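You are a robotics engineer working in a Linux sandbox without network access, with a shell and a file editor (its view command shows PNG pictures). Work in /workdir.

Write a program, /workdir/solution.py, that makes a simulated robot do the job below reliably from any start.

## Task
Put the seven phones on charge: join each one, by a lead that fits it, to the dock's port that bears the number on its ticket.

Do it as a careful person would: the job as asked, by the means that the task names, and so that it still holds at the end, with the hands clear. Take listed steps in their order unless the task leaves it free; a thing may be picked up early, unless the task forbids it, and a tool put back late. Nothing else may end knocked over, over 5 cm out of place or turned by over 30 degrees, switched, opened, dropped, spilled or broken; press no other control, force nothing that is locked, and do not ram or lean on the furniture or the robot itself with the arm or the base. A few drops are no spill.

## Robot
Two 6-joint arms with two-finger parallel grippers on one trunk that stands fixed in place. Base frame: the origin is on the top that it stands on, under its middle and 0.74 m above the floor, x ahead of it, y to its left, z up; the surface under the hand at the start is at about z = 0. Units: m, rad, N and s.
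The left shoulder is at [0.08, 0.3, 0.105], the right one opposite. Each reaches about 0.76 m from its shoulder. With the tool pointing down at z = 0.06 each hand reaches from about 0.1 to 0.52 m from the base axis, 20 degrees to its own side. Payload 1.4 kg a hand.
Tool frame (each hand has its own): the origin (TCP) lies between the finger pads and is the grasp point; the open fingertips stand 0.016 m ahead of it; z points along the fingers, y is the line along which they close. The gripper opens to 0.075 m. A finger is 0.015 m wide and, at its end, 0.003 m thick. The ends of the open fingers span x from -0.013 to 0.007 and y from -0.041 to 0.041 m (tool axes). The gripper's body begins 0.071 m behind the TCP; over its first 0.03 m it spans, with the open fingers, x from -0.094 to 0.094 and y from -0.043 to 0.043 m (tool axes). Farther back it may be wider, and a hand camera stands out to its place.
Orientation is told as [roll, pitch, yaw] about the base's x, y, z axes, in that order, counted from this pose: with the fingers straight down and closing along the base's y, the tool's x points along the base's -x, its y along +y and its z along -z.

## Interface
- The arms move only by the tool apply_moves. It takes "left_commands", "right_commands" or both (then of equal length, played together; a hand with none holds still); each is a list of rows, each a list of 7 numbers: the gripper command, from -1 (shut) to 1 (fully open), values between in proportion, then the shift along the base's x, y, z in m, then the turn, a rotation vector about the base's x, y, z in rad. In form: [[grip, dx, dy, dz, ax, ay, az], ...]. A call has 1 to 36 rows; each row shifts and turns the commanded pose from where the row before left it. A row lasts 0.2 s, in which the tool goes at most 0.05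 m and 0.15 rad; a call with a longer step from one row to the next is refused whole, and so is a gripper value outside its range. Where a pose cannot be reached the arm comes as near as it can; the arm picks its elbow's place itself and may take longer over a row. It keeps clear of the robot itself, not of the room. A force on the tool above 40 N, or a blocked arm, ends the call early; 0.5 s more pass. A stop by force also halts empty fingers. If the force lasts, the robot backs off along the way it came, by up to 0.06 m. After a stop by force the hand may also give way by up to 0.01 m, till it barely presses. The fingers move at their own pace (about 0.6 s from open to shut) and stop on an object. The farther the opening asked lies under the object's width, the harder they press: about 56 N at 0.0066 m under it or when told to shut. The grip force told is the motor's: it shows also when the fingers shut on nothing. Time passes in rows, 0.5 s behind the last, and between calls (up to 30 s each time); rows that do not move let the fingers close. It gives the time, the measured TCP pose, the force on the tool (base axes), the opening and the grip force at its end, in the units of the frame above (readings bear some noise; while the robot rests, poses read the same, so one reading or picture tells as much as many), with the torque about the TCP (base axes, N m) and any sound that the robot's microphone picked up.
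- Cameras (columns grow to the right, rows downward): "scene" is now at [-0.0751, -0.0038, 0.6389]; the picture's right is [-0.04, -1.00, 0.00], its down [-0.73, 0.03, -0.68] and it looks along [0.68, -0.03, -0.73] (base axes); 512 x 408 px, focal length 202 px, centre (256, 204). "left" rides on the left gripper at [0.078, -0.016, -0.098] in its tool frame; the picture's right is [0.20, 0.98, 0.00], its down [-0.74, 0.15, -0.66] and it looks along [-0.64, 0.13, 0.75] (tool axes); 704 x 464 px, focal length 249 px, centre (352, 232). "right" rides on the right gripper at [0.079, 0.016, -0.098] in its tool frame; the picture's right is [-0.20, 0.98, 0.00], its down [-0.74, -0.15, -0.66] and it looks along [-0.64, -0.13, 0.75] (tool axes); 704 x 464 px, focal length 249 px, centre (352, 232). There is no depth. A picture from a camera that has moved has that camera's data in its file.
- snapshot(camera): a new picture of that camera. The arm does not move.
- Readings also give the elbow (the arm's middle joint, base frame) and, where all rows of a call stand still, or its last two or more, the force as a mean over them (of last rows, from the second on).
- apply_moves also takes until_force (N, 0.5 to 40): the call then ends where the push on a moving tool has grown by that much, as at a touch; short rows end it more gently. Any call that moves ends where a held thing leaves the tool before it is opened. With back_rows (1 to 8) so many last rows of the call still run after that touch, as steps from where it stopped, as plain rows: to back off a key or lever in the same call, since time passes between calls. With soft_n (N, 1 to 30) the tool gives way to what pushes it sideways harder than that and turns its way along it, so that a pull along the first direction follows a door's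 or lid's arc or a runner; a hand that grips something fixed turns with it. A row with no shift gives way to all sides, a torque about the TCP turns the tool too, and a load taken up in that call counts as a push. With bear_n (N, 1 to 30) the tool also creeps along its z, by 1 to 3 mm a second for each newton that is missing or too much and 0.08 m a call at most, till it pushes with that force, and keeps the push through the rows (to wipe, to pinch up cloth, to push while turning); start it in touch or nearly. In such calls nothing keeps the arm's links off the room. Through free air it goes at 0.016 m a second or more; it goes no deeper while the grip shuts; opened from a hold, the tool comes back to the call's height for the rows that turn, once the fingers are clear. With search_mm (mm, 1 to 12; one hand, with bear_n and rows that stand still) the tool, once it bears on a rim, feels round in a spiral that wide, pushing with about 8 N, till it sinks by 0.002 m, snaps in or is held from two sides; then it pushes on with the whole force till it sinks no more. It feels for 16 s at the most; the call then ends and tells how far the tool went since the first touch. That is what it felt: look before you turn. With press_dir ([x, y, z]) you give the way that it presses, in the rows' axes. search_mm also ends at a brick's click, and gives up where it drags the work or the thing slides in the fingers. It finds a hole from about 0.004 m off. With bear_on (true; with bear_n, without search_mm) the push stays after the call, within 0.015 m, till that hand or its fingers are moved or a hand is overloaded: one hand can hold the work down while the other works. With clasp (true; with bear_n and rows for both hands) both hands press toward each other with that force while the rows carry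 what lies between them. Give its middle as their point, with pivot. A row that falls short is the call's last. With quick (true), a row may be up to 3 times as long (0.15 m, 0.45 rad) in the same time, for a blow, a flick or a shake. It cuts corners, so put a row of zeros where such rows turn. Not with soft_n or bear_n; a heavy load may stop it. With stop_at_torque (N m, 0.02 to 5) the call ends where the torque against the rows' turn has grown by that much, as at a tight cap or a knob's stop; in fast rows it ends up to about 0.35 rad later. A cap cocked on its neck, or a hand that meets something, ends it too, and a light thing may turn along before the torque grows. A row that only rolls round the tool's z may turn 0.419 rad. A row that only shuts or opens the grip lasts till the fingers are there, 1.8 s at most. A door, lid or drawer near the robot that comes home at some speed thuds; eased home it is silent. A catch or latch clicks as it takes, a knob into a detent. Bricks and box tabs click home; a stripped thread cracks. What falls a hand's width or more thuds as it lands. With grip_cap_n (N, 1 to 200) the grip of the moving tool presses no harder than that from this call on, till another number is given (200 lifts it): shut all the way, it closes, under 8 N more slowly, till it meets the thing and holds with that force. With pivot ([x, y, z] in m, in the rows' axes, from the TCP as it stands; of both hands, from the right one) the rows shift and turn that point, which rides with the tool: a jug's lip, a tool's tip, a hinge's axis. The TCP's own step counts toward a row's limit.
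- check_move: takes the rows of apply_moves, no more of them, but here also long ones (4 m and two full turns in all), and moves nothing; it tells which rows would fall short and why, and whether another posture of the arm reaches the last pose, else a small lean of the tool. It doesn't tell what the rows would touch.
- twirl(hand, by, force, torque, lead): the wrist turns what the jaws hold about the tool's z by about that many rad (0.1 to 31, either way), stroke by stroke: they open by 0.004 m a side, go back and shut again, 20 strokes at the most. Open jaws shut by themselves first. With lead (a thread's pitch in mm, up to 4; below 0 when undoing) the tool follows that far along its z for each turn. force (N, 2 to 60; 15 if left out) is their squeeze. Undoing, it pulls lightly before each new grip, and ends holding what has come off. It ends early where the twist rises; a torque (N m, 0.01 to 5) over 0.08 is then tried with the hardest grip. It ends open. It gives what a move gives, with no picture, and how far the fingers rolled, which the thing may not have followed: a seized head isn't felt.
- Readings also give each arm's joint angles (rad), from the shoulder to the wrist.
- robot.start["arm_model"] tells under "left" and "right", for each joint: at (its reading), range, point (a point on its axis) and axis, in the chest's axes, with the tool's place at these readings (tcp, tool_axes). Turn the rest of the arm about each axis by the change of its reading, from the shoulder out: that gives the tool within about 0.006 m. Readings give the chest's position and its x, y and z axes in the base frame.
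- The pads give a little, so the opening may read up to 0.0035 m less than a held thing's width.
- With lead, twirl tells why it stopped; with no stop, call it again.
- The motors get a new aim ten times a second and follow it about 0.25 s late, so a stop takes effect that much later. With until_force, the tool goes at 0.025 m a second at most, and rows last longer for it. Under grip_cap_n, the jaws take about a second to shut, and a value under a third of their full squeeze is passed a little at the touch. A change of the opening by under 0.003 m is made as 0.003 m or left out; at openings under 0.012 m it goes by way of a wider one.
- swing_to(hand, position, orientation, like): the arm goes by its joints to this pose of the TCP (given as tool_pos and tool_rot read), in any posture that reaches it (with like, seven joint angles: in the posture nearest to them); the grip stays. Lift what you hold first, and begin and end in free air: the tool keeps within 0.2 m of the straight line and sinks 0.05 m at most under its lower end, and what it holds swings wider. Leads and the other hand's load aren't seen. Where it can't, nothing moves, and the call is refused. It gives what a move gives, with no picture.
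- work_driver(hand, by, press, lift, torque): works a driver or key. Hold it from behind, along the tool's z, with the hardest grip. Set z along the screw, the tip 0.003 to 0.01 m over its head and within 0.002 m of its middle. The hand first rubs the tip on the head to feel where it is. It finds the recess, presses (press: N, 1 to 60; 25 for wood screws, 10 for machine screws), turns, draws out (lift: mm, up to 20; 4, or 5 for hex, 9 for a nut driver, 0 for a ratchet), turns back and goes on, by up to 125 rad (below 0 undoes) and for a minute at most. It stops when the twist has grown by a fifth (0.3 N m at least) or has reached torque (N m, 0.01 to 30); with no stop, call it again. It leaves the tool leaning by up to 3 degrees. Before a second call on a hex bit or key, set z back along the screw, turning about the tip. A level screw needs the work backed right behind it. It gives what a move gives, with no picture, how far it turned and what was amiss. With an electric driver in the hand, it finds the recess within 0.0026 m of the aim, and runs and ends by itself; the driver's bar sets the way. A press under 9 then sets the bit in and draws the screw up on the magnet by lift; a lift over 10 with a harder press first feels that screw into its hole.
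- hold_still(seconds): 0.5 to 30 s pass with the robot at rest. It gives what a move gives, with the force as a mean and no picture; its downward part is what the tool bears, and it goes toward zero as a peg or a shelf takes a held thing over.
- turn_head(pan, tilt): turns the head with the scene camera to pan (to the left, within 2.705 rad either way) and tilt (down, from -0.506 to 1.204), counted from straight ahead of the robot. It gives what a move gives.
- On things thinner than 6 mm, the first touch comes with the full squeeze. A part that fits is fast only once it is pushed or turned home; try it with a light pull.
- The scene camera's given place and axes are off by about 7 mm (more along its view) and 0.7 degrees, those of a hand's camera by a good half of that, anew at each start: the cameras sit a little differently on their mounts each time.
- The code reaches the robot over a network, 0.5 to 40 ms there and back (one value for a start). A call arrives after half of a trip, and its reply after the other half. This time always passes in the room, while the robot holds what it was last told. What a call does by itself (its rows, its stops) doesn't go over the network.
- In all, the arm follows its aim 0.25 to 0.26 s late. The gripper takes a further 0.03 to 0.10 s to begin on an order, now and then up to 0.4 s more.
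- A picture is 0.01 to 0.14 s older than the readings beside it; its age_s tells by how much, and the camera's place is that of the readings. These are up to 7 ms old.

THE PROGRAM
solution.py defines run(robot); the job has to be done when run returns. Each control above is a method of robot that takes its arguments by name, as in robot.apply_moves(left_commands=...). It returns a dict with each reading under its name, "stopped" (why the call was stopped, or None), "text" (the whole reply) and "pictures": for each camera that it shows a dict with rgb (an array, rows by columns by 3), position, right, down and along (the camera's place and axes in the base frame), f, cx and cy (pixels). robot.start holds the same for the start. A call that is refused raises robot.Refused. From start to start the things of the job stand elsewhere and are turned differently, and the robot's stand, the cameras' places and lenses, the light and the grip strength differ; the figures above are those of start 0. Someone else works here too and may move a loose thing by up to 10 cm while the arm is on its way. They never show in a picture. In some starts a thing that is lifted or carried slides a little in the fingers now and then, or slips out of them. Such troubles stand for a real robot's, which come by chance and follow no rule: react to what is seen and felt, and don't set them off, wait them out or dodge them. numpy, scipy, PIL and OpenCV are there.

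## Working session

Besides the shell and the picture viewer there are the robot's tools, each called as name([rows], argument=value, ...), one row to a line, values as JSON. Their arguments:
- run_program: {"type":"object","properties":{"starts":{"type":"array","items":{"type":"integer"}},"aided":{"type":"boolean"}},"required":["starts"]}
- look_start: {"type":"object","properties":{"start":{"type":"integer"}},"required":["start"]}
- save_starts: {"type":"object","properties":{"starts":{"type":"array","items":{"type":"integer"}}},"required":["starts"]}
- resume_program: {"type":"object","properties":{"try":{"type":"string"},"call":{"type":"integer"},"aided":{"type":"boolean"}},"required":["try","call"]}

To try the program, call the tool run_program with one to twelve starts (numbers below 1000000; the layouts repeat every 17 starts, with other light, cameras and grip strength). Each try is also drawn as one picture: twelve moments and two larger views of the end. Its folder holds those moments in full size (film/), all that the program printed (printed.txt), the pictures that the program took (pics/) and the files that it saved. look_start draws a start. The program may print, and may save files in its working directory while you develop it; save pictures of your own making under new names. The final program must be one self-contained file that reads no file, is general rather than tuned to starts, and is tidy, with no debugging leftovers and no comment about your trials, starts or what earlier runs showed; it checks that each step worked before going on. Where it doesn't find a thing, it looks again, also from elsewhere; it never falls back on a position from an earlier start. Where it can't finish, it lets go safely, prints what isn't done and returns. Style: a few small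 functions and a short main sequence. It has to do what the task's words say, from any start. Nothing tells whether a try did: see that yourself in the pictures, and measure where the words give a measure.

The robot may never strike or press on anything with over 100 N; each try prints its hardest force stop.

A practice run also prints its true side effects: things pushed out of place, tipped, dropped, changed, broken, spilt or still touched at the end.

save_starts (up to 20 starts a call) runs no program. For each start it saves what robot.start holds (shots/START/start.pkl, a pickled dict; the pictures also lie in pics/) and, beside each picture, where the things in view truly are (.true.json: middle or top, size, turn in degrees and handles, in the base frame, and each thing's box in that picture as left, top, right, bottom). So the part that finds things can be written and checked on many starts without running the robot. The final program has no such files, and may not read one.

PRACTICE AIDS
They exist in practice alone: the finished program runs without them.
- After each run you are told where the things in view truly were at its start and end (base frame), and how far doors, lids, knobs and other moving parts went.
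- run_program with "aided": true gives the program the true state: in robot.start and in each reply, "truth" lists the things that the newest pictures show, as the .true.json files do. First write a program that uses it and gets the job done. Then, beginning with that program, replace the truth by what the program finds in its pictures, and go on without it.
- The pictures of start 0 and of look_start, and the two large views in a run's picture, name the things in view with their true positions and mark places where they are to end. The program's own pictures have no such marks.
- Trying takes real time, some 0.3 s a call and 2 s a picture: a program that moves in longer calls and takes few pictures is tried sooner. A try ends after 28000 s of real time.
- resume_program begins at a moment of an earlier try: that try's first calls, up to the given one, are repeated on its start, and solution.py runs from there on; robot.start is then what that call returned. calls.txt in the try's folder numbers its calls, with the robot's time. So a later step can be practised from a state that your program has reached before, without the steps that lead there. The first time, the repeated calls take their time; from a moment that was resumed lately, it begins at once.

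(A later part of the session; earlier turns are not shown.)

```bash
cd /workdir; sed -n '421,$p' p2.py; cat dev/trail.py; cat build.sh
```

```text
        arm.grip(0, 3)
        note("  pinch", arm.width, arm.tip()[2].round(4))  # dev
        arm.lower(0.009)
    arm.look()
    note("  down", show(gap(arm.tool(), grasp.hand(0))))  # dev
    if arm.tip()[2] > 0.0042:
        arm.lower(0.003)
        arm.look()
        note("  down", show(gap(arm.tool(), grasp.hand(0))))  # dev
    if arm.tip()[2] > HIGHEST_HOLD:
        arm.grip(opening + 0.008)
        arm.lower(0.003)
    arm.grip(0, 200 if grasp.on_body() else 5)
    arm.look()


def pick(plug, grasp):
    """Take the hold; gives the plug's pose in the tool's frame.
    The fingers come down shut, so that no hanging lead gets between them, and open as far as there is room."""
    arm, flatten = grasp.arm, plug.askew and grasp.on_body()
    opening = np.clip(2 * plug.room(grasp.spot[:3, 3]) - 0.008, max(grasp.width + 0.007, 0.013), grasp.width + 0.013)
    arm.opening = 0
    arm.travel(grasp.hand(0.045))
    arm.look()
    arm.move(grasp.hand(0.016), pace=0.01)
    arm.grip(opening)
    arm.look()
    close_on(grasp, opening, flatten)
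    x, y = arm.tip()[:2] if flatten else grasp.spot[:2, 3]
    lying = pose((x, y, KINDS[plug.kind].height / 2), (0, 0, heading(grasp.spot) + grasp.yaw))
    held = inv(arm.tool() @ DOWN) @ lying @ shift(grasp.back)
    note("  held", show(gap(held, np.eye(4))), "width", arm.width, "tip z", arm.tip()[2].round(4))  # dev
    return DOWN @ pose(held[:3, 3] * (1, 0, 1), turn_of(held) * (0, 1, 0))


class Job:
    def __init__(self, robot):
        self.robot, self.dock = robot, Dock()
        self.arms = [Arm(robot, side, self.dock) for side in ("left", "right")]
        self.wide = {colour: Plug(colour, "wide") for colour in COLOURS}
        self.small = {colour: Plug(colour, "slim") for colour in COLOURS}
        self.plugs = [*self.wide.values(), *self.small.values()]
        for wide, small in zip(self.wide.values(), self.small.values()):
            wide.mate, small.mate = small, wide
        self.ports, self.random = None, np.random.default_rng(0)

    def loose(self):
        return [plug for plug in self.plugs if not plug.seated]

    def use(self, arm):
        self.arms[arm is self.arms[0]].park()
        return arm

    def arm_near(self, y):
        return self.arms[int(y + self.dock.pose[1, 3] < 0)]

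    def take_in(self, view):
        """Note where the view shows loose plugs better than they were known."""
        for y, kind in self.dock.filled.items():
            view.hide(place(inv(view.camera) @ socket_pose(kind, y), corners(-KINDS[kind].length, 0, *KINDS[kind][1:3])))
        wanted = {colour: ["wide"] * (not self.wide[colour].seated) + ["slim", "round"] * (not self.small[colour].seated)
                  for colour in COLOURS}
        for seen in TableMap(view).sightings(wanted):
            plug = (self.wide if seen.kind == "wide" else self.small)[seen.colour]
            note("    saw", seen.colour, seen.kind, flat(seen.pose), round(seen.roundness), round(seen.quality, 2), off(seen))  # dev
            if seen.quality > SURE:
                weight = (1 + abs((inv(seen.pose) @ view.camera)[1, 3]) / 0.02) ** -2
                plug.roundness, plug.weight = plug.roundness + weight * seen.roundness, plug.weight + weight
            if seen.quality > plug.quality:
                plug.quality, plug.pose, plug.cable, plug.room = seen.quality, seen.pose, seen.cable, seen.room

    def overlook(self, x, y):
        arm = self.use(self.arm_near(y))
        arm.opening = FULL_OPENING
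        arm.travel(hand_at((np.clip(x, -0.23, -0.11), np.clip(y, -0.42, 0.42), TRAVEL_Z)))
        return arm.look()

    def sweep(self, x):
        """Views all along the dock, from which the cameras also learn their places on the hands."""
        views = []
        for arm in self.arms:
            shots, arm.opening = [], FULL_OPENING
            for y in np.linspace(0.29 * arm.sign, 0.03 * arm.sign - self.dock.pose[1, 3], 4):
                self.use(arm).travel(hand_at((x, y, TRAVEL_Z)))
                shots.append(arm.snapshot())
            if arm.mount is arm.given_mount:
                arm.calibrate(shots)
            views += map(arm.locate, shots[::-1])
        return views

    def survey(self):
        """Find the dock, read its sockets and tickets and find the leads; looks again from elsewhere if need be."""
        for x in (-0.17, -0.13, -0.21):
            for arm in self.arms:
                arm.park()
            scene = View(self.robot.snapshot(camera="scene")["pictures"]["scene"], 1)
            self.dock.pose = find_dock(scene, self.dock.edges())
            views = self.sweep(x)
            correction = miscount(views, self.dock.edges())
            self.dock.pose = self.dock.pose @ inv(correction)
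            note("dock", flat(self.dock.pose), correction[1, 3])  # dev
            for view in views:
                view.camera = correction @ view.camera
            kinds = [read_socket(views, y) for y in PHONE_Y]
            self.ports = read_tickets(views, kinds) if all(kinds) else None
            note(kinds, self.ports)  # dev
            if self.ports is not None:
                self.dock.kinds = kinds
                for view in views:
                    self.take_in(view)
                return True
        return False

    def assign(self):
        """Give each phone a lead that fits it and lies near its port; leads that are plugged in stay."""
        cost = np.zeros((len(COLOURS), len(PHONE_Y)))
        for row, wide, small in zip(cost, self.wide.values(), self.small.values()):
            row -= small.roundness / small.weight * (np.array(self.dock.kinds) == "round")
            for plug, ys in ((wide, self.ports), (small, PHONE_Y)):
                if plug.seated:
                    row += 1e6 * abs(ys - plug.lane)
                elif plug.pose is not None:
                    row += (self.ports - plug.pose[1, 3]) ** 2
        for colour, phone in zip(COLOURS, linear_sum_assignment(cost)[1]):
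            self.small[colour].kind = self.dock.kinds[phone]
            self.small[colour].socket = socket_pose(self.dock.kinds[phone], PHONE_Y[phone])
            self.wide[colour].socket = socket_pose("wide", self.ports[phone])

    def spot(self, plug):
        """Look from several sides at where the plug last lay; gives how surely it is seen."""
        for other in self.loose():
            other.quality = POSSIBLE if other is plug else LIKELY
        for offset in np.roll([(-0.04, 0), (-0.04, 0.05), (-0.04, -0.05), (-0.09, 0.015)], -(plug.tries // 3), 0):
            self.take_in(view := self.overlook(*plug.pose[:2, 3] + offset))
            if plug.quality > SURE and abs(plug.pose - view.camera)[1, 3] < 0.1:
                break
        return plug.quality

    def find(self, plug):
        """Look for the plug where it last lay, and failing that all along the dock."""
        if plug.pose is not None and self.spot(plug) > LIKELY:
            return True
        note("  sweep for", plug.colour, plug.kind, plug.quality)  # dev
        plug.quality = POSSIBLE
        for view in self.sweep((-0.14, -0.22)[plug.tries % 2]):
            self.take_in(view)
        return plug.pose is not None and self.spot(plug) > POSSIBLE

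    def drawback(self, plug, grasp):
        """How poor a hold is: it should have room, spare the hanging leads and serve to plug in."""
        hard, soft = self.dock.clearance(place(grasp.hand(0), grasp.arm.outline(grasp.width + 0.011)))
        room = plug.room(grasp.spot[:3, 3]) - max(grasp.width, 0.012) / 2
        crowding = 2 * max(0, 5 - room / MM) + 0.5 * max(0, 3 - soft / MM) + 100 * (hard < 3 * MM)
        oddness = 4 * (not grasp.can_insert()) + 50 * grasp.back + 3 * abs(grasp.yaw) - 2 * grasp.tilt
        return crowding + oddness + (grasp.arm is not self.arm_near((plug.pose[1, 3] + plug.lane) / 2))

    def choose_grasp(self, plug):
        """The best hold within reach; after misses, chance has more and more say."""
        length, width = KINDS[plug.kind][:2]
        back = length - (0.006 if plug.askew else 0.003)
        spots = [(plug.pose @ shift(-back), back, width)]
        spots += [(plug.cable[step], length + 0.005 * step, CABLE) for step in range(4, 16, 2)]
        grasps = [Grasp(arm, *spot, yaw, tilt) for arm, spot, yaw, tilt
                  in product(self.arms, spots, (0, 0.4, -0.4, np.pi), (UPRIGHT, 0.45, 0.1))]
        drawbacks = np.array([self.drawback(plug, grasp) for grasp in grasps])
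        chance = self.random.uniform(0, 5 * min(plug.misses, 3), len(grasps))
        for index in np.argsort(drawbacks + chance)[:(drawbacks < 80).sum()]:
            grasp, hand = grasps[index], grasps[index].hand(0)
            if grasp.arm.reaches(hand) and grasp.arm.reaches(grasp.arm.raised(hand)):
                note("  drawback", drawbacks[index].round(1), "room", round(1e3 * float(plug.room(grasp.spot[:3, 3]) - grasp.width / 2)))  # dev
                return grasp
        return None

    def rank(self, plug):
        """The order of work: from left to right, a phone's end soon after its dock end. Where a lead's ends have to
        cross far, its loop covers much and rolls the loose end over, which only a round plug bears; so the move that
        crosses them comes late. A plug that keeps failing waits for the rest."""
        port, phone = self.wide[plug.colour].lane, self.small[plug.colour].lane
        if phone - port > PITCH:
            return plug.tries // 5, *((0, -phone) if plug.kind == "slim" else (1, port, plug.kind == "round"))
        return plug.tries // 5, 0, -port if plug.kind == "wide" else -min(phone, port - 0.7 * PITCH)

    def in_the_way(self, plug):
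        """The loose plugs that this one's lead would cover once it is in."""
        return [other for other in self.loose() if other is not plug and other.pose is not None
                and other.moves_for[plug] < 2 and plug.would_cover(*other.middle()[:2])]

    def free_spots(self, plug, near):
        """Places for the plug to lie: bare, off the leads that hang or will hang before its turn,
        not beyond them, and not where its own lead is crossed far."""
        spots = grid(span(-80, -125, 15), span(-360, 360, 4)).reshape(-1, 2)
        ys, room = spots[:, 1], plug.room(spots[:, None] + grid(span(-20, 20, 10), 0)).min(1)
        crossed = (ys - plug.mate.middle()[1]) * {"wide": -1, "slim": 1, "round": 0}[plug.kind]
        costs = np.maximum(0, 4 - room / 0.005) + norm(spots - (-0.08, near), axis=1) / 0.06
        costs += np.interp(crossed, (0, 0.05, 0.15), (0, 0.8, 8))
        hanging = [other for other in self.plugs if other.seated or other is self.next_plug()]
        anchor = plug.mate if plug.mate in hanging else self.small[plug.colour]
        for other in set(self.plugs) - {plug}:
            if other in hanging or self.rank(other) < self.rank(plug):
                costs += (1 if other in hanging else 0.3) * np.maximum(0, 7 - abs(ys - other.lane) / 0.006)
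                costs += 2 * ((ys - other.lane) * (anchor.lane - other.lane) < 0)
        return spots[np.argsort(costs)[:80]]

    def lay_down(self, plug, grasp, near, on_edge):
        """Put what the hand holds on a free spot, pointing at the dock if it can; a plug on its edge is tipped over."""
        arm = grasp.arm
        yaws = np.array([1.4, 1.1, 0.8]) * -np.sign(heading(plug.pose)) if grasp.yaw > 1 else [0]
        lean = pose(turn=(0.65 * on_edge * self.random.choice((-1, 1)), 0, 0))
        hands = (shift(x + 0.015 - grasp.back, y, 0.004) @ lean @ hand_at((0, 0, 0), yaw, grasp.tilt - 0.2 * on_edge)
                 for x, y in self.free_spots(plug, near) for yaw in yaws)
        hand = next(filter(arm.reaches, hands), grasp.hand(0.004))
        note("  lay", flat(hand @ shift(z=0.016) @ DOWN), "edge" * int(on_edge))  # dev
        ferry(arm, shift(z=0.014) @ hand)
        arm.lower(arm.tool()[2, 3] - hand[2, 3])

    def handle(self, plug, insert):
        """Pick the plug up and put it into its socket, or else on a better place."""
        grasp = self.choose_grasp(plug)
        note("==", plug.colour, plug.kind, "try" if insert else "park", plug.tries, flat(plug.pose), "to", flat(plug.socket), "q%.2f" % plug.quality, grasp and (grasp.arm.side, round(grasp.yaw, 1), grasp.tilt, round(grasp.back * 1000), grasp.on_body()))  # dev
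        if not grasp:
            return
        arm, held = self.use(grasp.arm), pick(plug, grasp)
        firm = holds(arm, plug.kind) if grasp.on_body() else 0.4 * MM < arm.width < CABLE
        on_edge = grasp.on_body() and 5.2 * MM < arm.width < 8.6 * MM and (not firm or plug.tries > 4)
        plug.misses = 0 if firm else plug.misses + 1
        ready = insert and firm and grasp.can_insert() and arm.tip()[2] < HIGHEST_HOLD and arm.reaches(plug.socket @ inv(held))
        if ready and plug_in(arm, held, plug):
            plug.seated, self.dock.filled[plug.lane] = True, plug.kind
            note("SEATED", plug.colour, plug.kind)  # dev
        elif firm or on_edge or plug.misses > 2 and arm.width > CABLE:
            self.lay_down(plug, grasp, np.clip(plug.lane, *grasp.spot[1, 3] + insert * np.array([-0.04, 0.04])), on_edge)
            plug.pose = pose(arm.tip() + (grasp.back, 0, 0))
        plug.askew = ready and not plug.askew and not plug.seated
        let_go(arm)

    def connect(self, plug):
        """One step toward getting the plug in: clear its lane of another plug, or try it."""
        if blockers := self.in_the_way(plug):
            focus(blockers[0])  # dev
            if self.spot(blockers[0]) > LIKELY and blockers[0] in self.in_the_way(plug):
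                self.handle(blockers[0], False)
            blockers[0].moves_for[plug] += 1
        elif self.find(plug):
            focus(plug)  # dev
            self.assign()
            if not self.in_the_way(plug):
                self.handle(plug, True)
                plug.tries += 1
        else:
            note("==", plug.colour, plug.kind, "notfound")  # dev
            plug.tries += 1
            if plug.checks:
                self.check(plug)
        self.doubt(plug)

    def doubt(self, plug):
        """Work on this plug may have loosened its neighbours."""
        for other in self.plugs:
            other.checked &= abs(other.lane - plug.lane) > 0.2

    def check(self, plug):
        arm = self.use(self.arm_near(plug.lane))
        arm.heard.clear()
        focus(plug); note("== check", plug.colour, plug.kind)  # dev
        plug.seated = press_home(arm, plug)
        let_go(arm)
        if "pop" in arm.heard:
            self.doubt(plug)
        plug.checked, plug.checks = plug.seated, plug.checks + 1
        self.dock.filled[plug.lane] = plug.kind
        if not plug.seated:
            note("MISSING")  # dev
            del self.dock.filled[plug.lane]
            plug.pose = shift(-0.08, plug.lane)

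    def next_plug(self):
        return min((plug for plug in self.loose() if plug.tries < 20), default=None, key=self.rank)

    def next_check(self):
        return next((plug for plug in self.plugs if plug.seated and not plug.checked and plug.checks < 5), None)


def run(robot):
    robot = recorded(robot)  # dev
    job = Job(robot)
    if job.survey():
        job.assign()
        hook(job)  # dev
        for _ in range(MOST_STEPS):
            if not (plug := job.next_plug() or job.next_check()):
                break
            (job.check if plug.seated else job.connect)(plug)
            if G["t"] > BUDGET: break  # dev
    for y in (0.264, 0.088, -0.088, -0.264): job.overlook(-0.13, y)  # dev
    for arm in job.arms:
        arm.park()
    for plug in job.plugs:
        if not plug.checked:
            print(f"Not done: the {plug.kind} plug of the {plug.colour} lead is not {'checked' if plug.seated else 'in'}.")
    note("END", 14 - len(job.loose()), "\n" * 3000)  # dev


import os, sys, pickle, time  # dev
sys.path.insert(0, '/workdir/dev')
from rec import Rec
np.set_printoptions(suppress=True, linewidth=220, precision=1)
G = {}
def recorded(robot):
    G['r'] = Rec(robot); G['f'] = open('views.pkl', 'wb'); G['t'] = 0; G['d'] = []
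    return G['r']
def note(*a):
    if 'r' not in G: return
    print(G['r'].n, f"{G['t']:.0f}s", *[' '.join(str(x).split()).replace('[ ', '[').replace(' ]', ']') if isinstance(x, np.ndarray) else x for x in a], flush=True)
def show(d): return np.r_[d[:3] * 1000, np.degrees(d[3:])]
def flat(T): return np.rint(np.r_[T[:2, 3] * 1000, np.degrees(heading(T))]).astype(int)
def keep(arm, view):
    if 'f' in G: pickle.dump((G['r'].n, arm.side, view.angles, view.camera, arm.mount, arm.width, arm.bias), G['f']); G['f'].flush()
def focus(plug): G['plug'] = plug
def truth_of(colour, wide):
    for t in G['r'].last.get('truth') or []:
        w = t['name'].split()
        if w[-1] == 'plug' and w[0] == colour and (w[1] == 'wide') == wide:
            k = KINDS[w[1]]
            return pose(t['centre'], (0, 0, np.radians(t['yaw'] + 90))) @ pose(turn=(0, np.radians(90 - t['tilt']), 0)) @ shift((k.length - k.pin) / 2)
def true_dock(): return shift(0.4582, np.median(G['d'] or [0]))
def off(seen):
    T = truth_of(seen.colour, seen.kind == 'wide') if 'r' in G else None
    if T is None: return ''
    if 'plug' not in G: G['d'].append(T[1, 3] - seen.pose[1, 3])
    d = inv(T) @ true_dock() @ seen.pose
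    return np.r_[d[:2, 3] * 1000, np.degrees(heading(d))]
def true_gap(mouth):
    p = G['plug']; T = truth_of(p.colour, p.kind == 'wide')
    return None if T is None else show(gap(inv(true_dock()) @ T @ shift(KINDS[p.kind].pin), mouth))
def restore(robot, d, n):
    import re
    robot = recorded(robot); first = pickle.load(open(f'/workdir/runs/{d}/log.pkl', 'rb'))[2]
    for p in first['pictures'].values(): p['rgb'] = cv2.imdecode(p['png'], 1)[..., ::-1]
    robot.start = first; job = Job(robot); r = robot.hold_still(seconds=0.5)
    for arm in job.arms: arm.read(r)
    text = open(f'/workdir/runs/{d}/printed.txt').read()
    x, y, a = map(float, re.search(r'dock \[(.*?)\]', text).group(1).split()); job.dock.pose = pose((x * MM, y * MM, 0), (0, 0, 0.025 * round(np.radians(a) / 0.025)))
    job.dock.kinds = ['slim', 'slim', 'round', 'slim', 'slim', 'round', 'slim']; job.ports = PORT_Y[[1, 0, 4, 2, 6, 5, 7]]
    G['d'] = [round((y + 10) / 100) * 0.1 - 0.0103]
    with open(f'/workdir/runs/{d}/views.pkl', 'rb') as f:
        while True:
            try: r = pickle.load(f)
            except Exception: break
            if r[0] <= n:
                arm = job.arms[r[1] == 'right']; arm.mount, arm.bias = r[4], r[6]; arm.doubt = np.diag([0.005] * 6 + [0.002] * 3) ** 2
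    for arm in job.arms: arm.opening = 0 if arm.width < 0.016 else arm.width
    h = [l for l in text.split('\n') if ' held ' in l and int(l.split()[0]) <= n]
    if h:
        v = np.array(re.search(r'\[(.*?)\]', h[-1]).group(1).split(), float); G['held'] = DOWN @ pose(v[:3] * (MM, 0, MM), (0, np.radians(v[4]), 0))
    return robot, job
BUDGET = 1750
def force_now(arm): return np.array(G['F'][arm.side + '_wrist_force'])
def true_held(arm, held):
    p = G['plug']; T = truth_of(p.colour, p.kind == 'wide')
    return None if T is None else show(gap(inv(arm.tool() @ held) @ inv(true_dock()) @ T, np.eye(4)))
def extra(r):
    G['F'] = r; G['t'] = r['t']
    return [] if r['t'] == 0 else [l for l in r['text'].split('\n') if not l.startswith(('t:', 'left_', 'right_', 'chest', 'head', 'left joints', 'right joints', 'stops so'))]

def probe(t, plug):
    y = 0.016 if plug.kind == 'wide' else 0.013
    slow = [t.at(x, y) for x in MM * np.array([-20, -6, -4, -3, -2, -1, 0, 1, 2])]
    fast = [t.at(x, y) for x in MM * np.array([-20, -3, 0, 2])]
    s = t.strain(0.012, 0, 0); out = []
    t.go(t.at(-0.02, y), t.at(-0.006, y))
    out.append(t.go(t.at(-0.026, y), t.at(-0.006, y)))
    out.append(t.go(*slow))
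    out.append(t.go(slow[-1] + s))
    out.append(t.go(*fast, fast[-1] + s))
    note('  probe', plug.kind, t.arm.side, *[show(o - (0, y, 0, 0, 0, 0))[[0, 1, 2, 4]] for o in out])
    t.go(t.at(-0.026), t.at(-0.006))

def hook(job): pass
cd /workdir
if [ "$1" = final ]; then cat p1.py p2.py | grep -v '# dev$' > solution.py; else cat p1.py p2.py dev/trail.py > solution.py; fi
python -c "import solution"
```

```bash
cd /workdir; cat tmp/sum.py; ls runs | tail -15; python tmp/sum.py 025 -q
```

```text
import re,sys,glob,numpy as np
def arrs(l): return [np.array(x.replace(',',' ').split(),float) for x in re.findall(r'\[([-\d\. ,e]+)\]',l)]
quiet='-q' in sys.argv
for d in sorted(sum([glob.glob(f'runs/{a}' if 'start' in a else f'runs/{a}_start*') for a in sys.argv[1:] if a[0]!='-'],[]),key=lambda d:int(d.split('start')[1])):
    T=open(d+'/printed.txt').read(); out=[]; prev=None
    for m,part in zip(re.findall(r'(\d+) \d+s == ',T),T.split(' == ')[1:]):
        L=part.split('\n'); w=L[0].split(); a=arrs(L[0]); body=True
        if w[0]=='check': s='c'+w[1][:4]+w[2][0].upper()
        else:
            s=f"{w[0][:4]}{w[1][0].upper()}"
            if not a: s+=' NOTFOUND'
            else:
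                s+='(%d,%d,%d)'%tuple(a[0])+'P'*(w[2]=='park')
                if L[0].endswith('None'): s+='NOGRASP'
                else:
                    g=re.sub(r"np\.\w+\(|[()' ]",'',L[0][L[0].index("('"):]).split(','); body='True' in g[4]
                    s+=('' if body else 'tug'+g[3])+('' if float(g[1])==0 else 'y'+g[1])+('' if g[2]=='0.72' else 't'+g[2])
        for l in L:
            if ' held [' in l:
                wd=float(l.split('width')[1].split()[0])*1e3; z=float(l.split('tip z')[1].split()[0])*1e3
                if z>4.8 or (abs(wd-{'w':14.8,'s':11.2,'r':8}[w[1][0]])>.35 if body else not .4<wd<3.8): s+=f' w{wd:.1f}z{z:.1f}'
            if ' nose ' in l and abs(float(l.split()[3])-1)>1.6: t=arrs(l); s+=' n'+l.split()[3]+(f'/t{t[0][2]:.1f}' if t else '')
            if ' lag ' in l and np.linalg.norm(arrs(l)[0][:3])>20: s+=' LAG%d'%np.linalg.norm(arrs(l)[0][:3])
            if '!!' in l and ('heard: snap' not in l or w[0]=='check' or 'pop' in l): s+=' !'+l.split()[0]+('blk' if 'blocked' in l else 'reach' if 'reach' in l else 'FORCE' if 'force' in l else 'left' if 'left the tool' in l else l.split('!!')[1][6:40].replace('heard: ','').strip())
            if ' lay ' in l: s+=' lay%d,%d'%tuple(arrs(l)[0][:2])
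            for k in ('sweep','edge','sunk','MISSING'):
                if ' '+k in l: s+=' '+k.upper()
        s=re.sub(r'( !\d+reach| SWEEP){4,}',' STUCK',s)
        p=part.count(' peck '); s+=f' p{p}' if p>1 or p and 'SEATED' not in part else ''
        s+=' OK' if 'SEATED' in part else ''
        if quiet and re.fullmatch(r'\S+\)( p2)? OK',s): out.append(s.split('(')[0]+'+'); prev=None; continue
        if re.fullmatch(r'c\S+',s): out.append('c+'); prev=None; continue
        k=re.sub(r'\(.*?\)','',s)
        if k==prev: out[-1]+='"'
        else: out.append(m+':'+s)
        prev=k
    e=re.search(r'(\d+ \d+s) END (\d+)',T)
    print(d[5:],e and f'END {e.group(2)} in {e.group(1)}',' | '.join(out).replace('+ | ','+ ').replace('c+ ','c').replace('c+','c'))
024_start30
024_start31
024_start32
025_start18
025_start19
025_start23
025_start28
025_start34
025_start38
025_start39
025_start41
025_start43
025_start44
025_start47
025_start48
025_start18 END 14 in 1260 1706s 23:whitS(-44,296,-28)P lay-114,340 | whitW+ 79:redS(-47,214,-13)P lay-84,176 | redW+ 141:redS(-35,159,-13)P lay-84,264 | 168:whitS(-27,312,20) w1.8z3.0 | 187:whitS(-23,306,-8) w0.0z5.8 | 210:whitS(-28,301,24)y0.4 w0.0z3.0 | 231:whitS(-25,313,35)y-0.4 w0.0z3.2 !246pop | 252:whitS(-16,333,-15)tug42 !253thud lay-137,264 | redS+ blueW+ 367:blacW(-126,25,30)Ptug46 lay-111,-44 | 384:blueS(-8,-4,17)tug42 lay-107,8 | blueS+ blacS+ yellW+ 528:yellR(-22,-198,-7) !556blk p2 OK | 579:greeS(-71,-297,10)P lay-84,-352 | greeW+ greeS+ 676:blacW(-62,5,35)tug46 lay-111,-44 | blacW+ 738:greyW(-158,122,47) w14.7z4.9 OK | greyR+ whitS+ cc908:cwhitW MISSING | 924:whitW(-93,258,70)tug46y-0.4 w0.0z6.9 | 941:whitW(-103,270,77)tug66y-0.4 w0.0z4.7 | 958:whitW(-111,266,83)tug66y-0.4t0.1 w0.0z1.7 | 971:whitW(-119,268,88)tug96 lay-161,188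 | 996:whitW(-116,263,67)tug46t0.45 w0.0z3.2 | 1009:whitW(-132,275,77)y-0.4 w14.5z5.6 !1051blk OK | cccccccccccc
025_start19 END 14 in 1028 1320s whitW+ 76:whitS(-39,247,5)P lay-84,264 | redW+ 132:whitS(-22,230,-15) !171reach OK | 174:redS(-77,110,-13) w11.2z6.0 lay-84,132 | redS+ 234:blueW(-86,39,10) n4.5/t0.5 n4.8/t-0.1 n4.5/t0.0 OK | 287:blacS(-97,-18,-97)P lay-84,-44 | 305:blueS(-69,14,-22) p7 OK | 391:blacS(-63,-59,-32)y0.4 OK | yellW+ yellR+ 509:greeS(-58,-299,13)P lay-84,-352 | greeW+ greeS+ 607:blacW(-27,33,5)y-0.4 w0.0z3.2 | 622:blacW(-17,27,5)tug76t0.45 lay-141,-44 | blacW+ 690:greyW(-11,87,-7) w14.9z6.2 lay-88,88 | greyW+ 753:greyR(-30,63,43)y-0.4 OK | ccc841:credW !852blk | cccccccccc
025_start23 END 14 in 922 1159s 29:whitW(-127,215,2) !60blk OK | 67:whitS(-97,186,-50)P lay-114,160 | 84:redW(-34,191,-55)y0.4 OK | 123:redS(-69,177,-38)Py0.4 lay-129,260 | whitS+ 176:redS(-72,179,-35)y-0.4 OK | blueW+ blueS+ 310:blacW(-97,-68,-7)P lay-88,-44 | blacS+ yellW+ yellR+ 435:greeS(-94,-299,5)P lay-84,-352 | greeW+ greeS+ blacW+ greyW+ 632:greyR(-22,44,20)tug42 lay-107,72 | greyR+ ccc734:credW !745blk | cccccccccc
025_start28 END 14 in 1296 1765s 23:whitW(-67,299,2) !54blk OK | 61:whitS(-40,239,-17)P lay-84,264 | 83:redW(-22,218,-8) !111blk OK | 116:redS(-24,177,0)P lay-114,56 | whitS+ redS+ 223:greyW(-63,117,-15)P lay-118,56 | blueW+ 282:blueS(-101,-40,-58)tug62 lay-127,4 | blueS+ blacS+ yellW+ yellR+ greeW+ greeS+ 555:blacW(-16,38,17)tug56 w0.0z3.2 | 578:blacW(-16,40,17)tug46y-0.4 lay-111,-44 | 606:blacW(-97,-87,-82) w0.0z3.3 | 623:blacW(-112,-86,-97) w0.0z3.0 | 648:blacW(-122,-88,-95)tug56t0.45 w0.0z2.6 | greyW+ 704:greyR(-49,77,52)y-0.4 OK | 746:blacW(-36,-71,-35)y-0.4 w0.0z4.5 | 771:blacW(-66,-79,-60)y0.4 w0.0z12.2 | 790:blacW(-81,-88,-73)tug46y0.4 w0.0z3.0 | 809:blacW(-104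,-101,-92) w0.0z10.1 | 834:blacW(-56,-83,-30)tug46y-0.4 w0.0z3.3 | 853:blacW(-60,-58,152)NOGRASP" | 869:blacW(-38,-71,-43)y0.4 w7.5z2.7 lay-103,-96 EDGE | 892:blacW(-93,-103,-37) w15.7z3.6 lay-88,-108 p7 | blacW+ ccccc1134:cgreeW !1146blk | cccc1218:credS !1230blk | ccc
025_start34 END 14 in 1072 1278s 23:whitW(-142,254,-5)y-0.4 !33FORCE w19.8z4.9 !36reach !37reach | 38:whitW(-131,244,-22) !39reach !113blk lay-133,292 p7 | 159:whitW(-117,292,0) w14.7z5.3 OK | 204:whitS(-134,194,-43)P lay-84,264 | 222:redW(-58,203,15) !254blk OK | 259:redS(-47,161,-8)P lay-99,132 | whitS+ redS+ 358:greyW(-47,104,0)P lay-88,92 | 374:blueW(-61,27,0) !405blk OK | blueS+ blacS+ yellW+ yellR+ 581:greeW(-93,-279,-88)y0.4 w0.0z4.6 | greeW+ greeS+ blacW+ greyW+ 784:greyR(-30,65,45)y-0.4 OK | cccccccccccccc
025_start38 END 14 in 945 1137s 23:whitW(-144,268,2) n3.0/t1.8 n3.0/t1.8 n3.0/t1.8 p2 OK | 76:whitS(-135,223,-35)P lay-84,264 | 93:redW(-32,220,5) !123blk OK | 128:redS(-32,180,5)P lay-84,132 | whitS+ 184:redS(-62,121,-32)y0.4 p2 OK | blueW+ blueS+ 319:blacW(-39,-78,-23)P lay-88,-44 | blacS+ yellW+ yellR+ 456:greeS(-51,-283,5)P lay-84,-352 | greeW+ greeS+ blacW+ greyW+ 650:greyR(-24,48,37)tug52y-0.4 lay-117,56 | greyR+ ccccc787:cgreeW !798blk | cccccccc
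025_start39 END 14 in 962 1167s whitW+ 64:whitS(-104,217,-50)P lay-84,264 | redW+ 117:redS(-42,174,0)P lay-84,136 | whitS+ 175:redS(-57,125,-28)y0.4 w0.0z2.6 | redS+ 239:greyW(-89,109,8)P lay-88,92 | blueW+ blueS+ 333:blacW(-89,-83,20)P lay-88,-44 | blacS+ 387:yellW(-58,-178,22) !415blk !431blk p2 OK | yellR+ 479:greeS(-39,-335,-20)P lay-84,-352 | greeW+ greeS+ blacW+ greyW+ 689:greyR(-30,63,45)y-0.4 OK | cccccccccccccc
025_start41 END 14 in 1110 1344s whitW+ 62:whitS(-46,234,-22)P lay-84,264" | redW+ whitS+ 171:redS(-47,148,-22)y0.4 p2 OK | blueW+ blueS+ 304:blacW(-47,-68,23)P lay-88,-44 | blacS+ yellW+ 395:yellR(-81,-222,15) !425blk OK | 430:greeS(-105,-312,-52)P lay-84,-264 | 452:greeW(-35,-225,-52)tug66y0.4 w0.0z3.6 | 469:greeW(-45,-229,-45)y0.4 lay-133,-268 p7 | greeW+ 623:greeS(-29,-329,-17)y0.4 OK | 667:blacW(-35,-23,17) !707blk OK | 713:greyW(-95,94,-8) w14.8z7.1 lay-88,80 | greyW+ 786:greyR(-18,22,25)tug72 w0.0z3.1 | 807:greyR(-9,17,23)tug62y0.4 lay-127,44 | greyR+ c881:cgreyW !893blk | cccccccccccc
025_start43 END 13 in 1334 1767s 23:whitW(-100,311,2) w14.8z5.1 n2.8/t2.0 n2.8/t1.3 OK | 66:greyW(-24,200,-13)P lay-88,116 | 84:whitS(-53,232,-28)P lay-84,264" | redW+ 159:greyR(-35,162,-5)P lay-114,88 | whitS+ redS+ blueW+ blueS+ 340:blacW(-40,-76,17)P lay-88,-44 | 357:yellW(-109,-82,-2)P w14.8z6.4 lay-88,-160 | 377:blacS(-20,-111,28)y-0.4 OK | 418:yellR(-99,-117,22)P lay-84,-180 | 435:yellW(-63,-211,-28) !465blk p2 OK | 488:yellR(-26,-192,-7) !518blk p2 OK | 545:greeS(-41,-296,-13)P lay-114,-268 | 562:greeW(-52,-254,-25) !598blk p5 OK | 643:greeS(-26,-273,38)tug42 lay-107,-264 | 664:greeS(-86,-228,55) !693blk OK | 698:blacW(-31,-21,22) !729blk p3 OK | 758:greyW(-87,82,0) w8.2z3.5 lay-88,44 EDGE | 778:greyW(-68,42,-8)y-0.4 n16.0/t1.1 n12.8/t0.5 n16.0/t0.5 OK | 831:greyR(-27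,-57,-28)y0.4 w0.0z5.0 | 852:greyR(-28,-41,-22)tug82 lay-147,48 | 880:greyR(-66,-32,157)y3.1 lay-84,44 !892pop | 904:greyR(-56,-41,-47) w0.0z10.9 | 921:greyR(-58,-48,-45) w14.8z3.0 | 934:greyR(-60,-50,-45) w14.8z3.1 lay-84,52 | 960:greyR(-57,52,0)y-0.4 w14.6z3.2 lay-84,88 | 978:greyR(-53,79,0)tug42y-0.4 lay-107,72 | 996:greyR(-57,75,0) w14.8z3.2 | greyR+ 1043:cblacW !1055blk | 1058:cgreyW MISSING | 1079:greyW(-24,56,-163)NOGRASP SWEEP" | 1149:greyW(-29,56,173)NOGRASP | 1159:greyW(-29,56,173)NOGRASP SWEEP | 1193:greyW(-11,55,8)tug56 w0.0z2.6 SWEEP | 1242:greyW(-2,46,-10)tug96y0.4 w0.4z4.0 SWEEP | 1290:greyW(-122,123,150)tug76t0.1 w0.2z1.2 | 1312:greyW(-29,0,-28)tug76t0.45 w0.0z3.2
025_start44 END 14 in 976 1185s 23:whitW(-136,266,37) w14.8z5.0 n2.8/t1.7 n2.8/t1.2 !68blk p3 OK | 91:whitS(-82,204,-43)P lay-84,264 | 108:redW(-97,189,30) !136blk OK | whitS+ redS+ 222:blueW(-119,50,32) n3.3/t3.1 n3.3/t3.7 n3.3/t3.2 p4 OK | blueS+ blacS+ yellW+ 411:yellR(-83,-223,-37)tug42 lay-107,-176 | yellR+ 466:greeS(-31,-284,-15)P lay-84,-264 | greeW+ greeS+ 563:blacW(-23,-46,2)y-0.4 w0.0z2.8 | 576:blacW(-12,-57,-10)tug46 lay-111,-44 | blacW+ greyW+ 684:greyR(-20,43,20)tug52 lay-117,64 | greyR+ ccccc817:cgreeW !829blk | cccccccc
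025_start47 END 13 in 1224 1790s whitW+ 60:whitS(-58,228,-13)P lay-84,264 | 76:redW(-96,191,-47) !103blk p2 OK | 126:greyW(-35,157,20)P lay-88,64 | whitS+ redS+ blueW+ blueS+ 321:blacS(-113,-93,-82)tug62 lay-127,-96 | 348:blacW(-52,-97,-67)Py0.4 w15.2z3.2 lay-88,-44 | blacS+ yellW+ yellR+ greeW+ greeS+ 576:blacW(-26,-101,-54)tug86y0.4 w0.0z3.2 | 600:blacW(-12,-90,-28)tug76 w0.0z2.9 | 623:blacW(-11,-87,-43)tug46 w0.7z5.8 lay-156,-48 LAG29 | 652:blacW(-21,-66,-45)tug96 w0.0z3.0 | 673:blacW(-18,-67,-43)tug96 w0.0z3.1 | 694:blacW(-16,-65,-40)Ptug96y0.4 w0.0z2.8 | 717:blacW(-15,-65,-35)Ptug46y0.4 lay-111,40 | greyW+ greyR+ 821:blacW(-33,36,23)tug46 lay-111,-60 | 852:blacW(-79,-35,-113)tug46y0.4 w0.0z3.6 | 873:blacW(-77,-37,-105)tug56y0.4 w0.0z3.4 | 894:blacW(-79,-36,-110)tug86y0.4 w0.0z3.3 | 916:blacW(-63,-57,-95)tug76y0.4 w0.0z3.4 | 934:blacW(-64,-36,83)t0.1 w15.2z5.3 lay-88,-60 | 958:blacW(-96,-59,-135)tug56t0.1 w0.0z-0.5 | 973:blacW(-121,-47,-155)tug96y0.4 w0.0z3.7 | 986:blacW(-121,-48,-152)y0.4t0.1 lay-118,-92 | 1014:blacW(-105,-105,-75) w0.0z5.7 | 1032:blacW(-127,-112,-92)y0.4 w15.2z3.8 !1049reach LAG24 !1052reach LAG31 lay-88,-108 | 1067:blacW(-65,-105,-10) w7.6z3.5 lay-85,-108 EDGE | 1090:blacW(-89,-112,-32)y0.4 w7.4z3.9 lay-88,-96 EDGE | 1120:blacW(-61,-93,-5) w7.4z3.1 lay-88,-112 EDGE | 1148:blacW(-66,-108,-10)y0.4 w7.4z3.2 lay-88,-112 EDGE | ccc
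025_start48 END 13 in 1208 1844s whitW+ 62:whitS(-90,213,-45)P lay-84,264 | 78:redW(-141,176,13) !111blk p2 OK | whitS+ 172:redS(-33,138,-30)tug62 lay-127,264 | 200:redS(-99,295,95)y-0.4 w0.0z3.7 | 217:redS(-114,307,88) w2.6z3.2 | 232:redS(-114,318,92) w2.2z3.4 | 249:redS(-113,329,92)y-0.4 OK | blueW+ blueS+ 375:blacW(-61,-82,20)P lay-88,-44 | blacS+ yellW+ 466:yellR(-20,-198,30)y-0.4 OK | 503:greeS(-78,-306,-25)P lay-84,-264 | 519:greeW(-45,-213,-22)y0.4 p5 OK | 611:greeS(-16,-300,0)tug82 lay-147,-352 | greeS+ 672:blacW(-37,-21,20) SWEEP OK | 753:greyW(-11,82,85)NOGRASP SWEEP"""" | 939:greyR(-6,29,-68)tug92y0.4 lay-157,88 !954pop | greyR+ 993:greyW(-45,84,-20)y0.4 w0.0z3.1 | 1012:greyW(-25,85,-8)y0.4 !1016reach !1018pop LAG23 LAG23 LAG22 LAG21 LAG21 LAG20 n3.0/t1.4 n3.0/t1.3 n3.0/t1.4 lay-88,40 LAG26 | 1062:greyW(-12,-40,2)tug46 lay-126,44 | 1093:greyW(-71,55,15) lay-133,44 p7
```

```bash
cd /workdir; cat tmp/top.py; cat tmp/w1.py; cat tmp/tx.sh; ls runs/025_start43 runs/025_start43/film
```

```text
"""top.py COLS RUNDIR:k,k ... : overlook views redrawn from above"""
import sys; sys.path.insert(0,'/workdir/dev')
from lg import *
tiles=[]
for a in sys.argv[2:]:
    d,sel=a.split(':'); lg=Log(d)
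    ks=[k for k in range(1,len(lg.L)) if lg.L[k][0]=='snapshot' and k in lg.V and lg.V[k][2][2,3]>.17]
    for k in map(int,sel.split(',')):
        k=ks[k] if k<0 else min(ks,key=lambda j:abs(j-k)); v=lg.view(k); x,y=v.camera[:2,3]
        at=v.pixels((0,y,0.004)+grid(span(20,-230,.9),span(170,-170,.9),0))
        im=np.uint8(255*(np.clip(sample(v.rgb,at),0,255)/255)**.7)[...,::-1].copy(); im[at[...,1]>464]=0
        cv2.putText(im,f'{d[4:]} {k} y{y*1e3:.0f}',(3,272),0,.5,(0,255,255),1); tiles.append(im)
sheet(tiles,int(sys.argv[1]))
import sys; sys.path.insert(0,'/workdir/dev')
from lg import *
tiles=[]; logs={}
for a in sys.argv[1:]:
    d,sel=a.split(':')
    if d not in logs: logs[d]=Log(d)
    lg=logs[d]
    ks=[k for k in range(1,len(lg.L)) if lg.L[k][0]=='snapshot']
    for k in map(int,sel.split(',')):
        k=ks[k] if k<0 else min(ks,key=lambda j:abs(j-k))
        v=lg.view(k); im=np.uint8(255*(v.rgb[110:]/255)**.7)[...,::-1].copy(); cv2.putText(im,f'{d} {k}',(3,14),0,.5,(0,255,255),1); tiles.append(im)
sheet(tiles,2)
awk -v a=$2 -v b=$3 '$1>=a && $1<=b' runs/$1/printed.txt | grep -v -e '  look' -e ' saw ' | cut -c1-${4:-130}
runs/025_start43:
calls.txt
film
film.png
log.pkl
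pics
printed.txt
solution.py
views.pkl

runs/025_start43/film:
00_0s.png
01_74s.png
02_121s.png
03_212s.png
04_308s.png
05_425s.png
06_585s.png
07_804s.png
08_1044s.png
09_1287s.png
10_1514s.png
11_1767s.png
```

```bash
cd /workdir; cat tmp/sc.py; python tmp/sc.py 9 13 14 11
```

```text
import sys,pickle; sys.path.insert(0,'dev')
from lg import *
tiles=[]
for s in map(int,sys.argv[1:]):
    st=pickle.load(open(f'shots/{s}/start.pkl','rb')); v=View(st['pictures']['scene'],1); cam=v.camera.copy()
    D=find_dock(v,Dock().edges()); v.camera=inv(D)@cam
    at=v.pixels((0,0,0.003)+grid(span(0,-330,1.7),span(400,-400,1.7),0))
    im=np.uint8(255*(np.clip(sample(v.rgb,at),0,255)/255)**.8)[...,::-1].copy(); cv2.putText(im,str(s),(3,185),0,.6,(0,0,255),2); tiles.append(im)
sheet(tiles,3,'/workdir/tmp/b.png')
```

View /workdir/tmp/b.png

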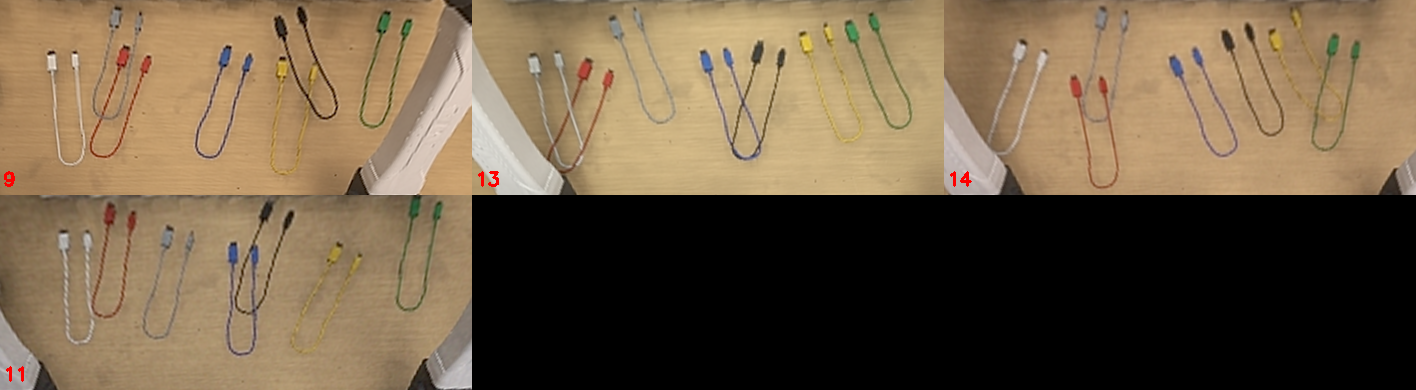

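```bash
cd /workdir; python tmp/top.py 4 025_start43:66,159,223,340,698,758,778,831,852,880,904,934,960,996,1079,1193
```

```text
(no output)
```

View /workdir/tmp/a.png

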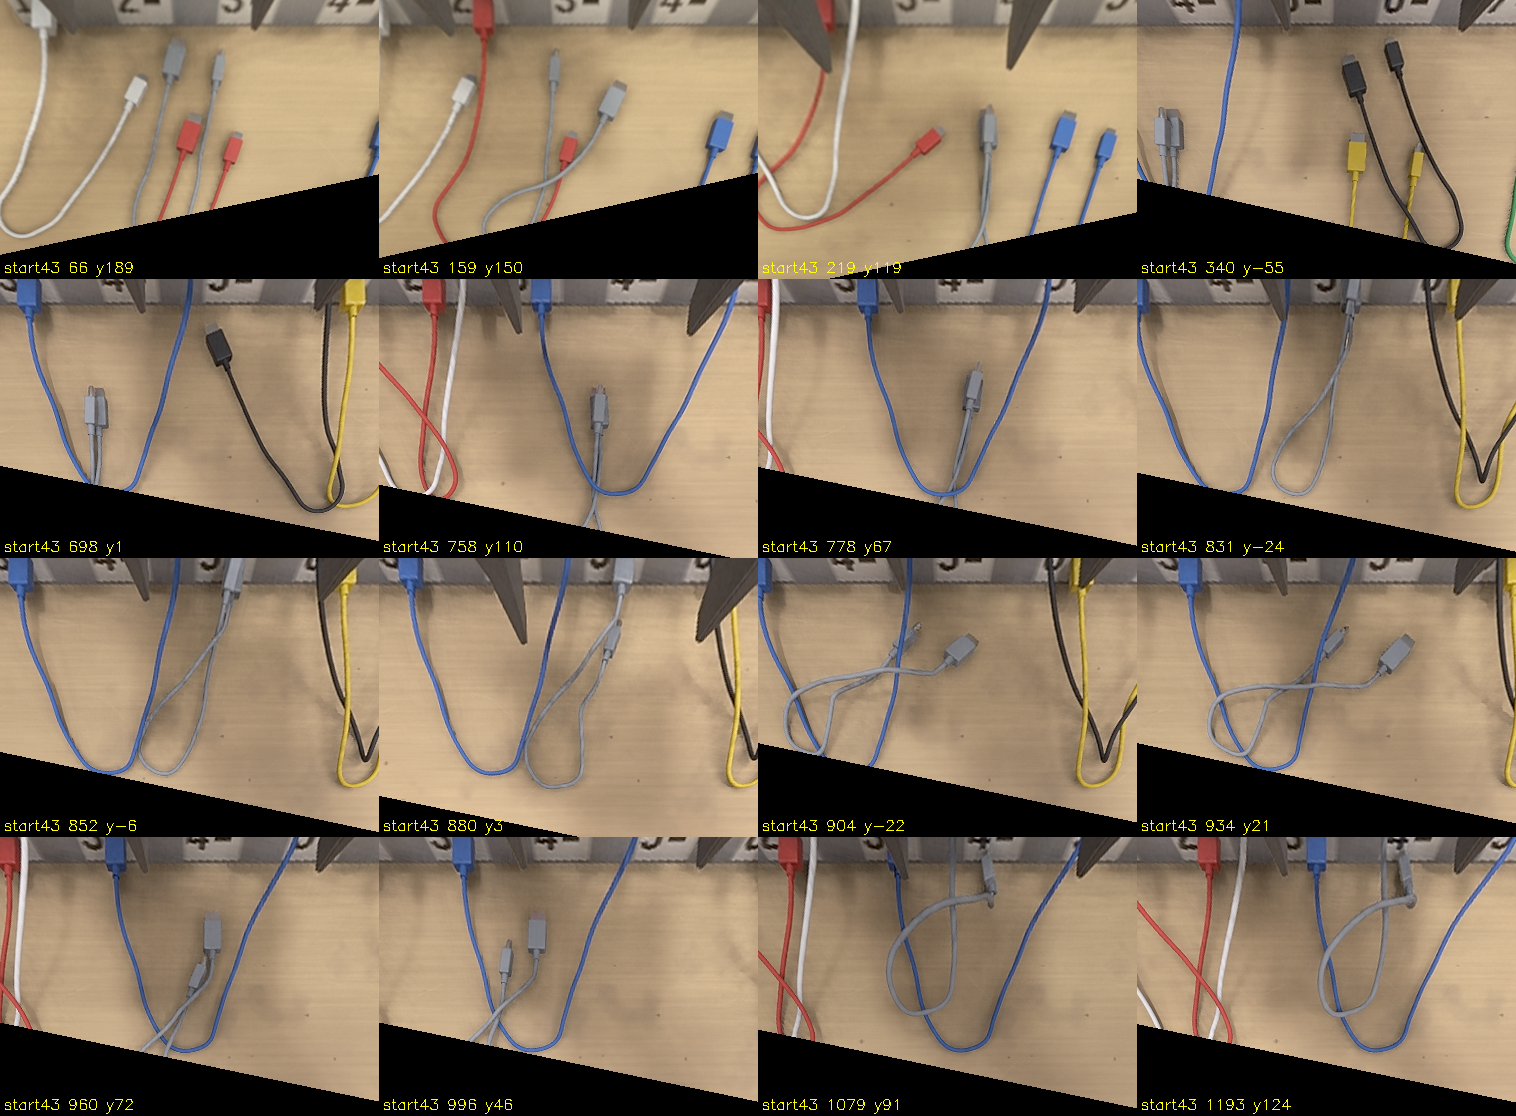

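```bash
cd /workdir; python tmp/top.py 4 025_start47:255,290,321,348,365,576,623,717,821,852,934,986,1032,1067,1120,-2
```

```text
(no output)
```

View /workdir/tmp/a.png

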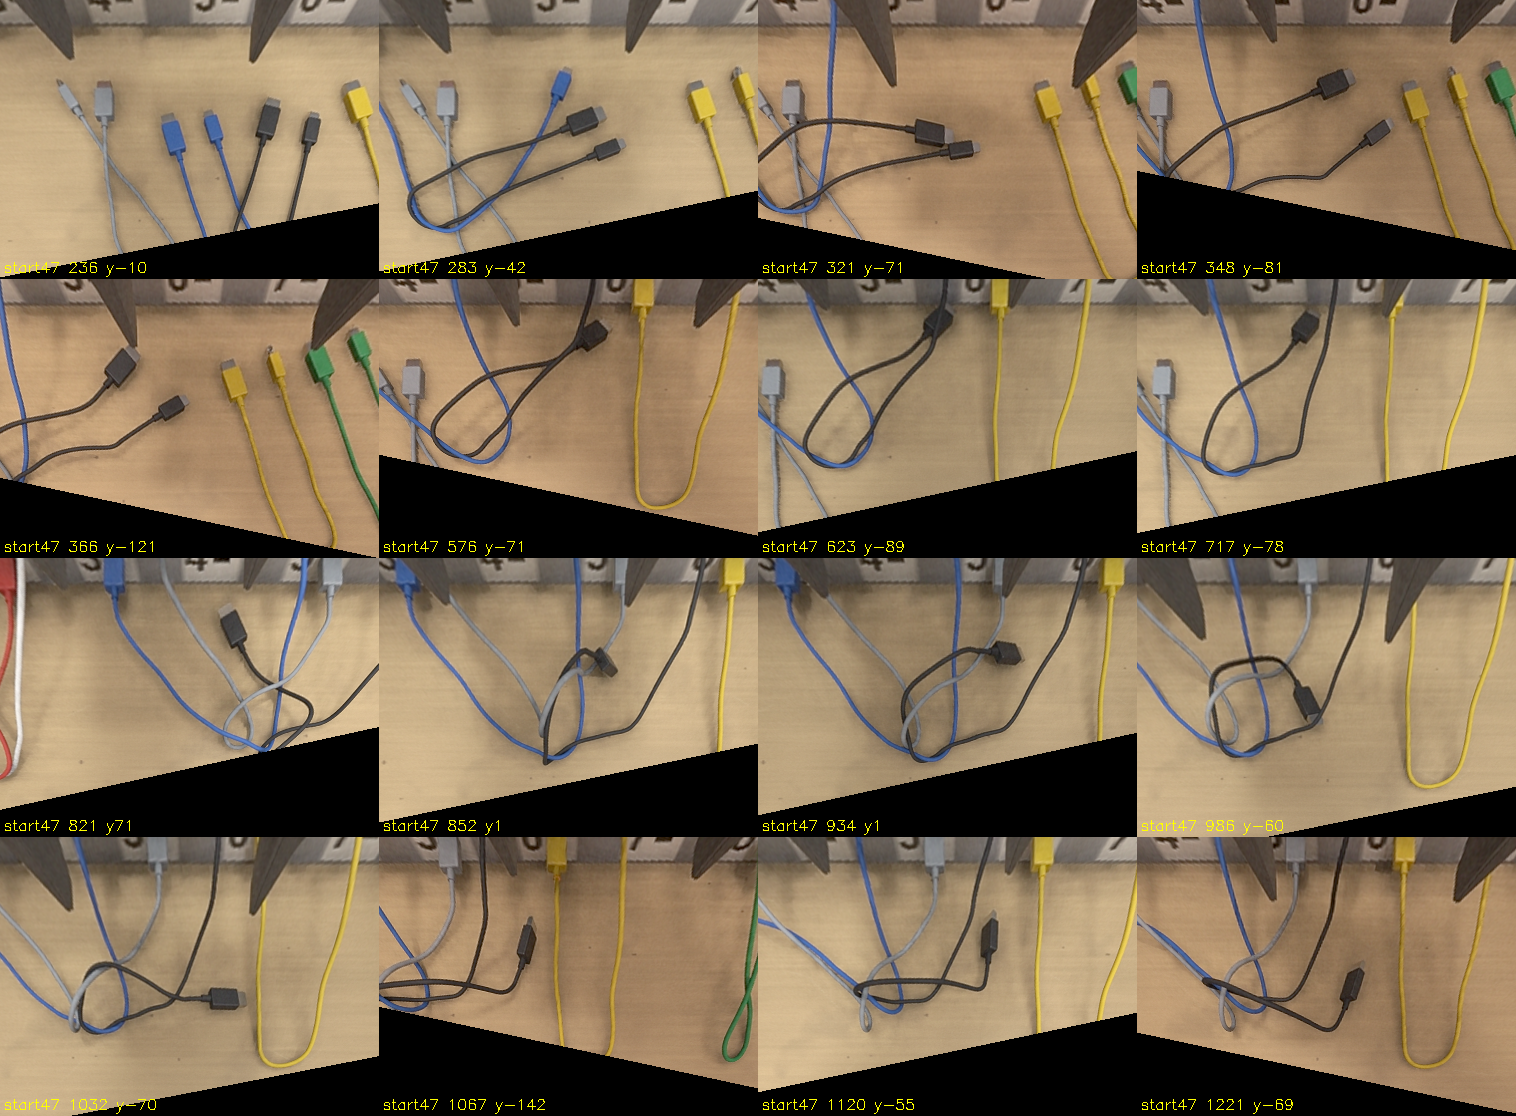

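```bash
cd /workdir; python tmp/top.py 4 025_start48:62,78,172,200,285,330,672,753,939,960,993,1012,1062,1093,-3,-2
```

```text
(no output)
```

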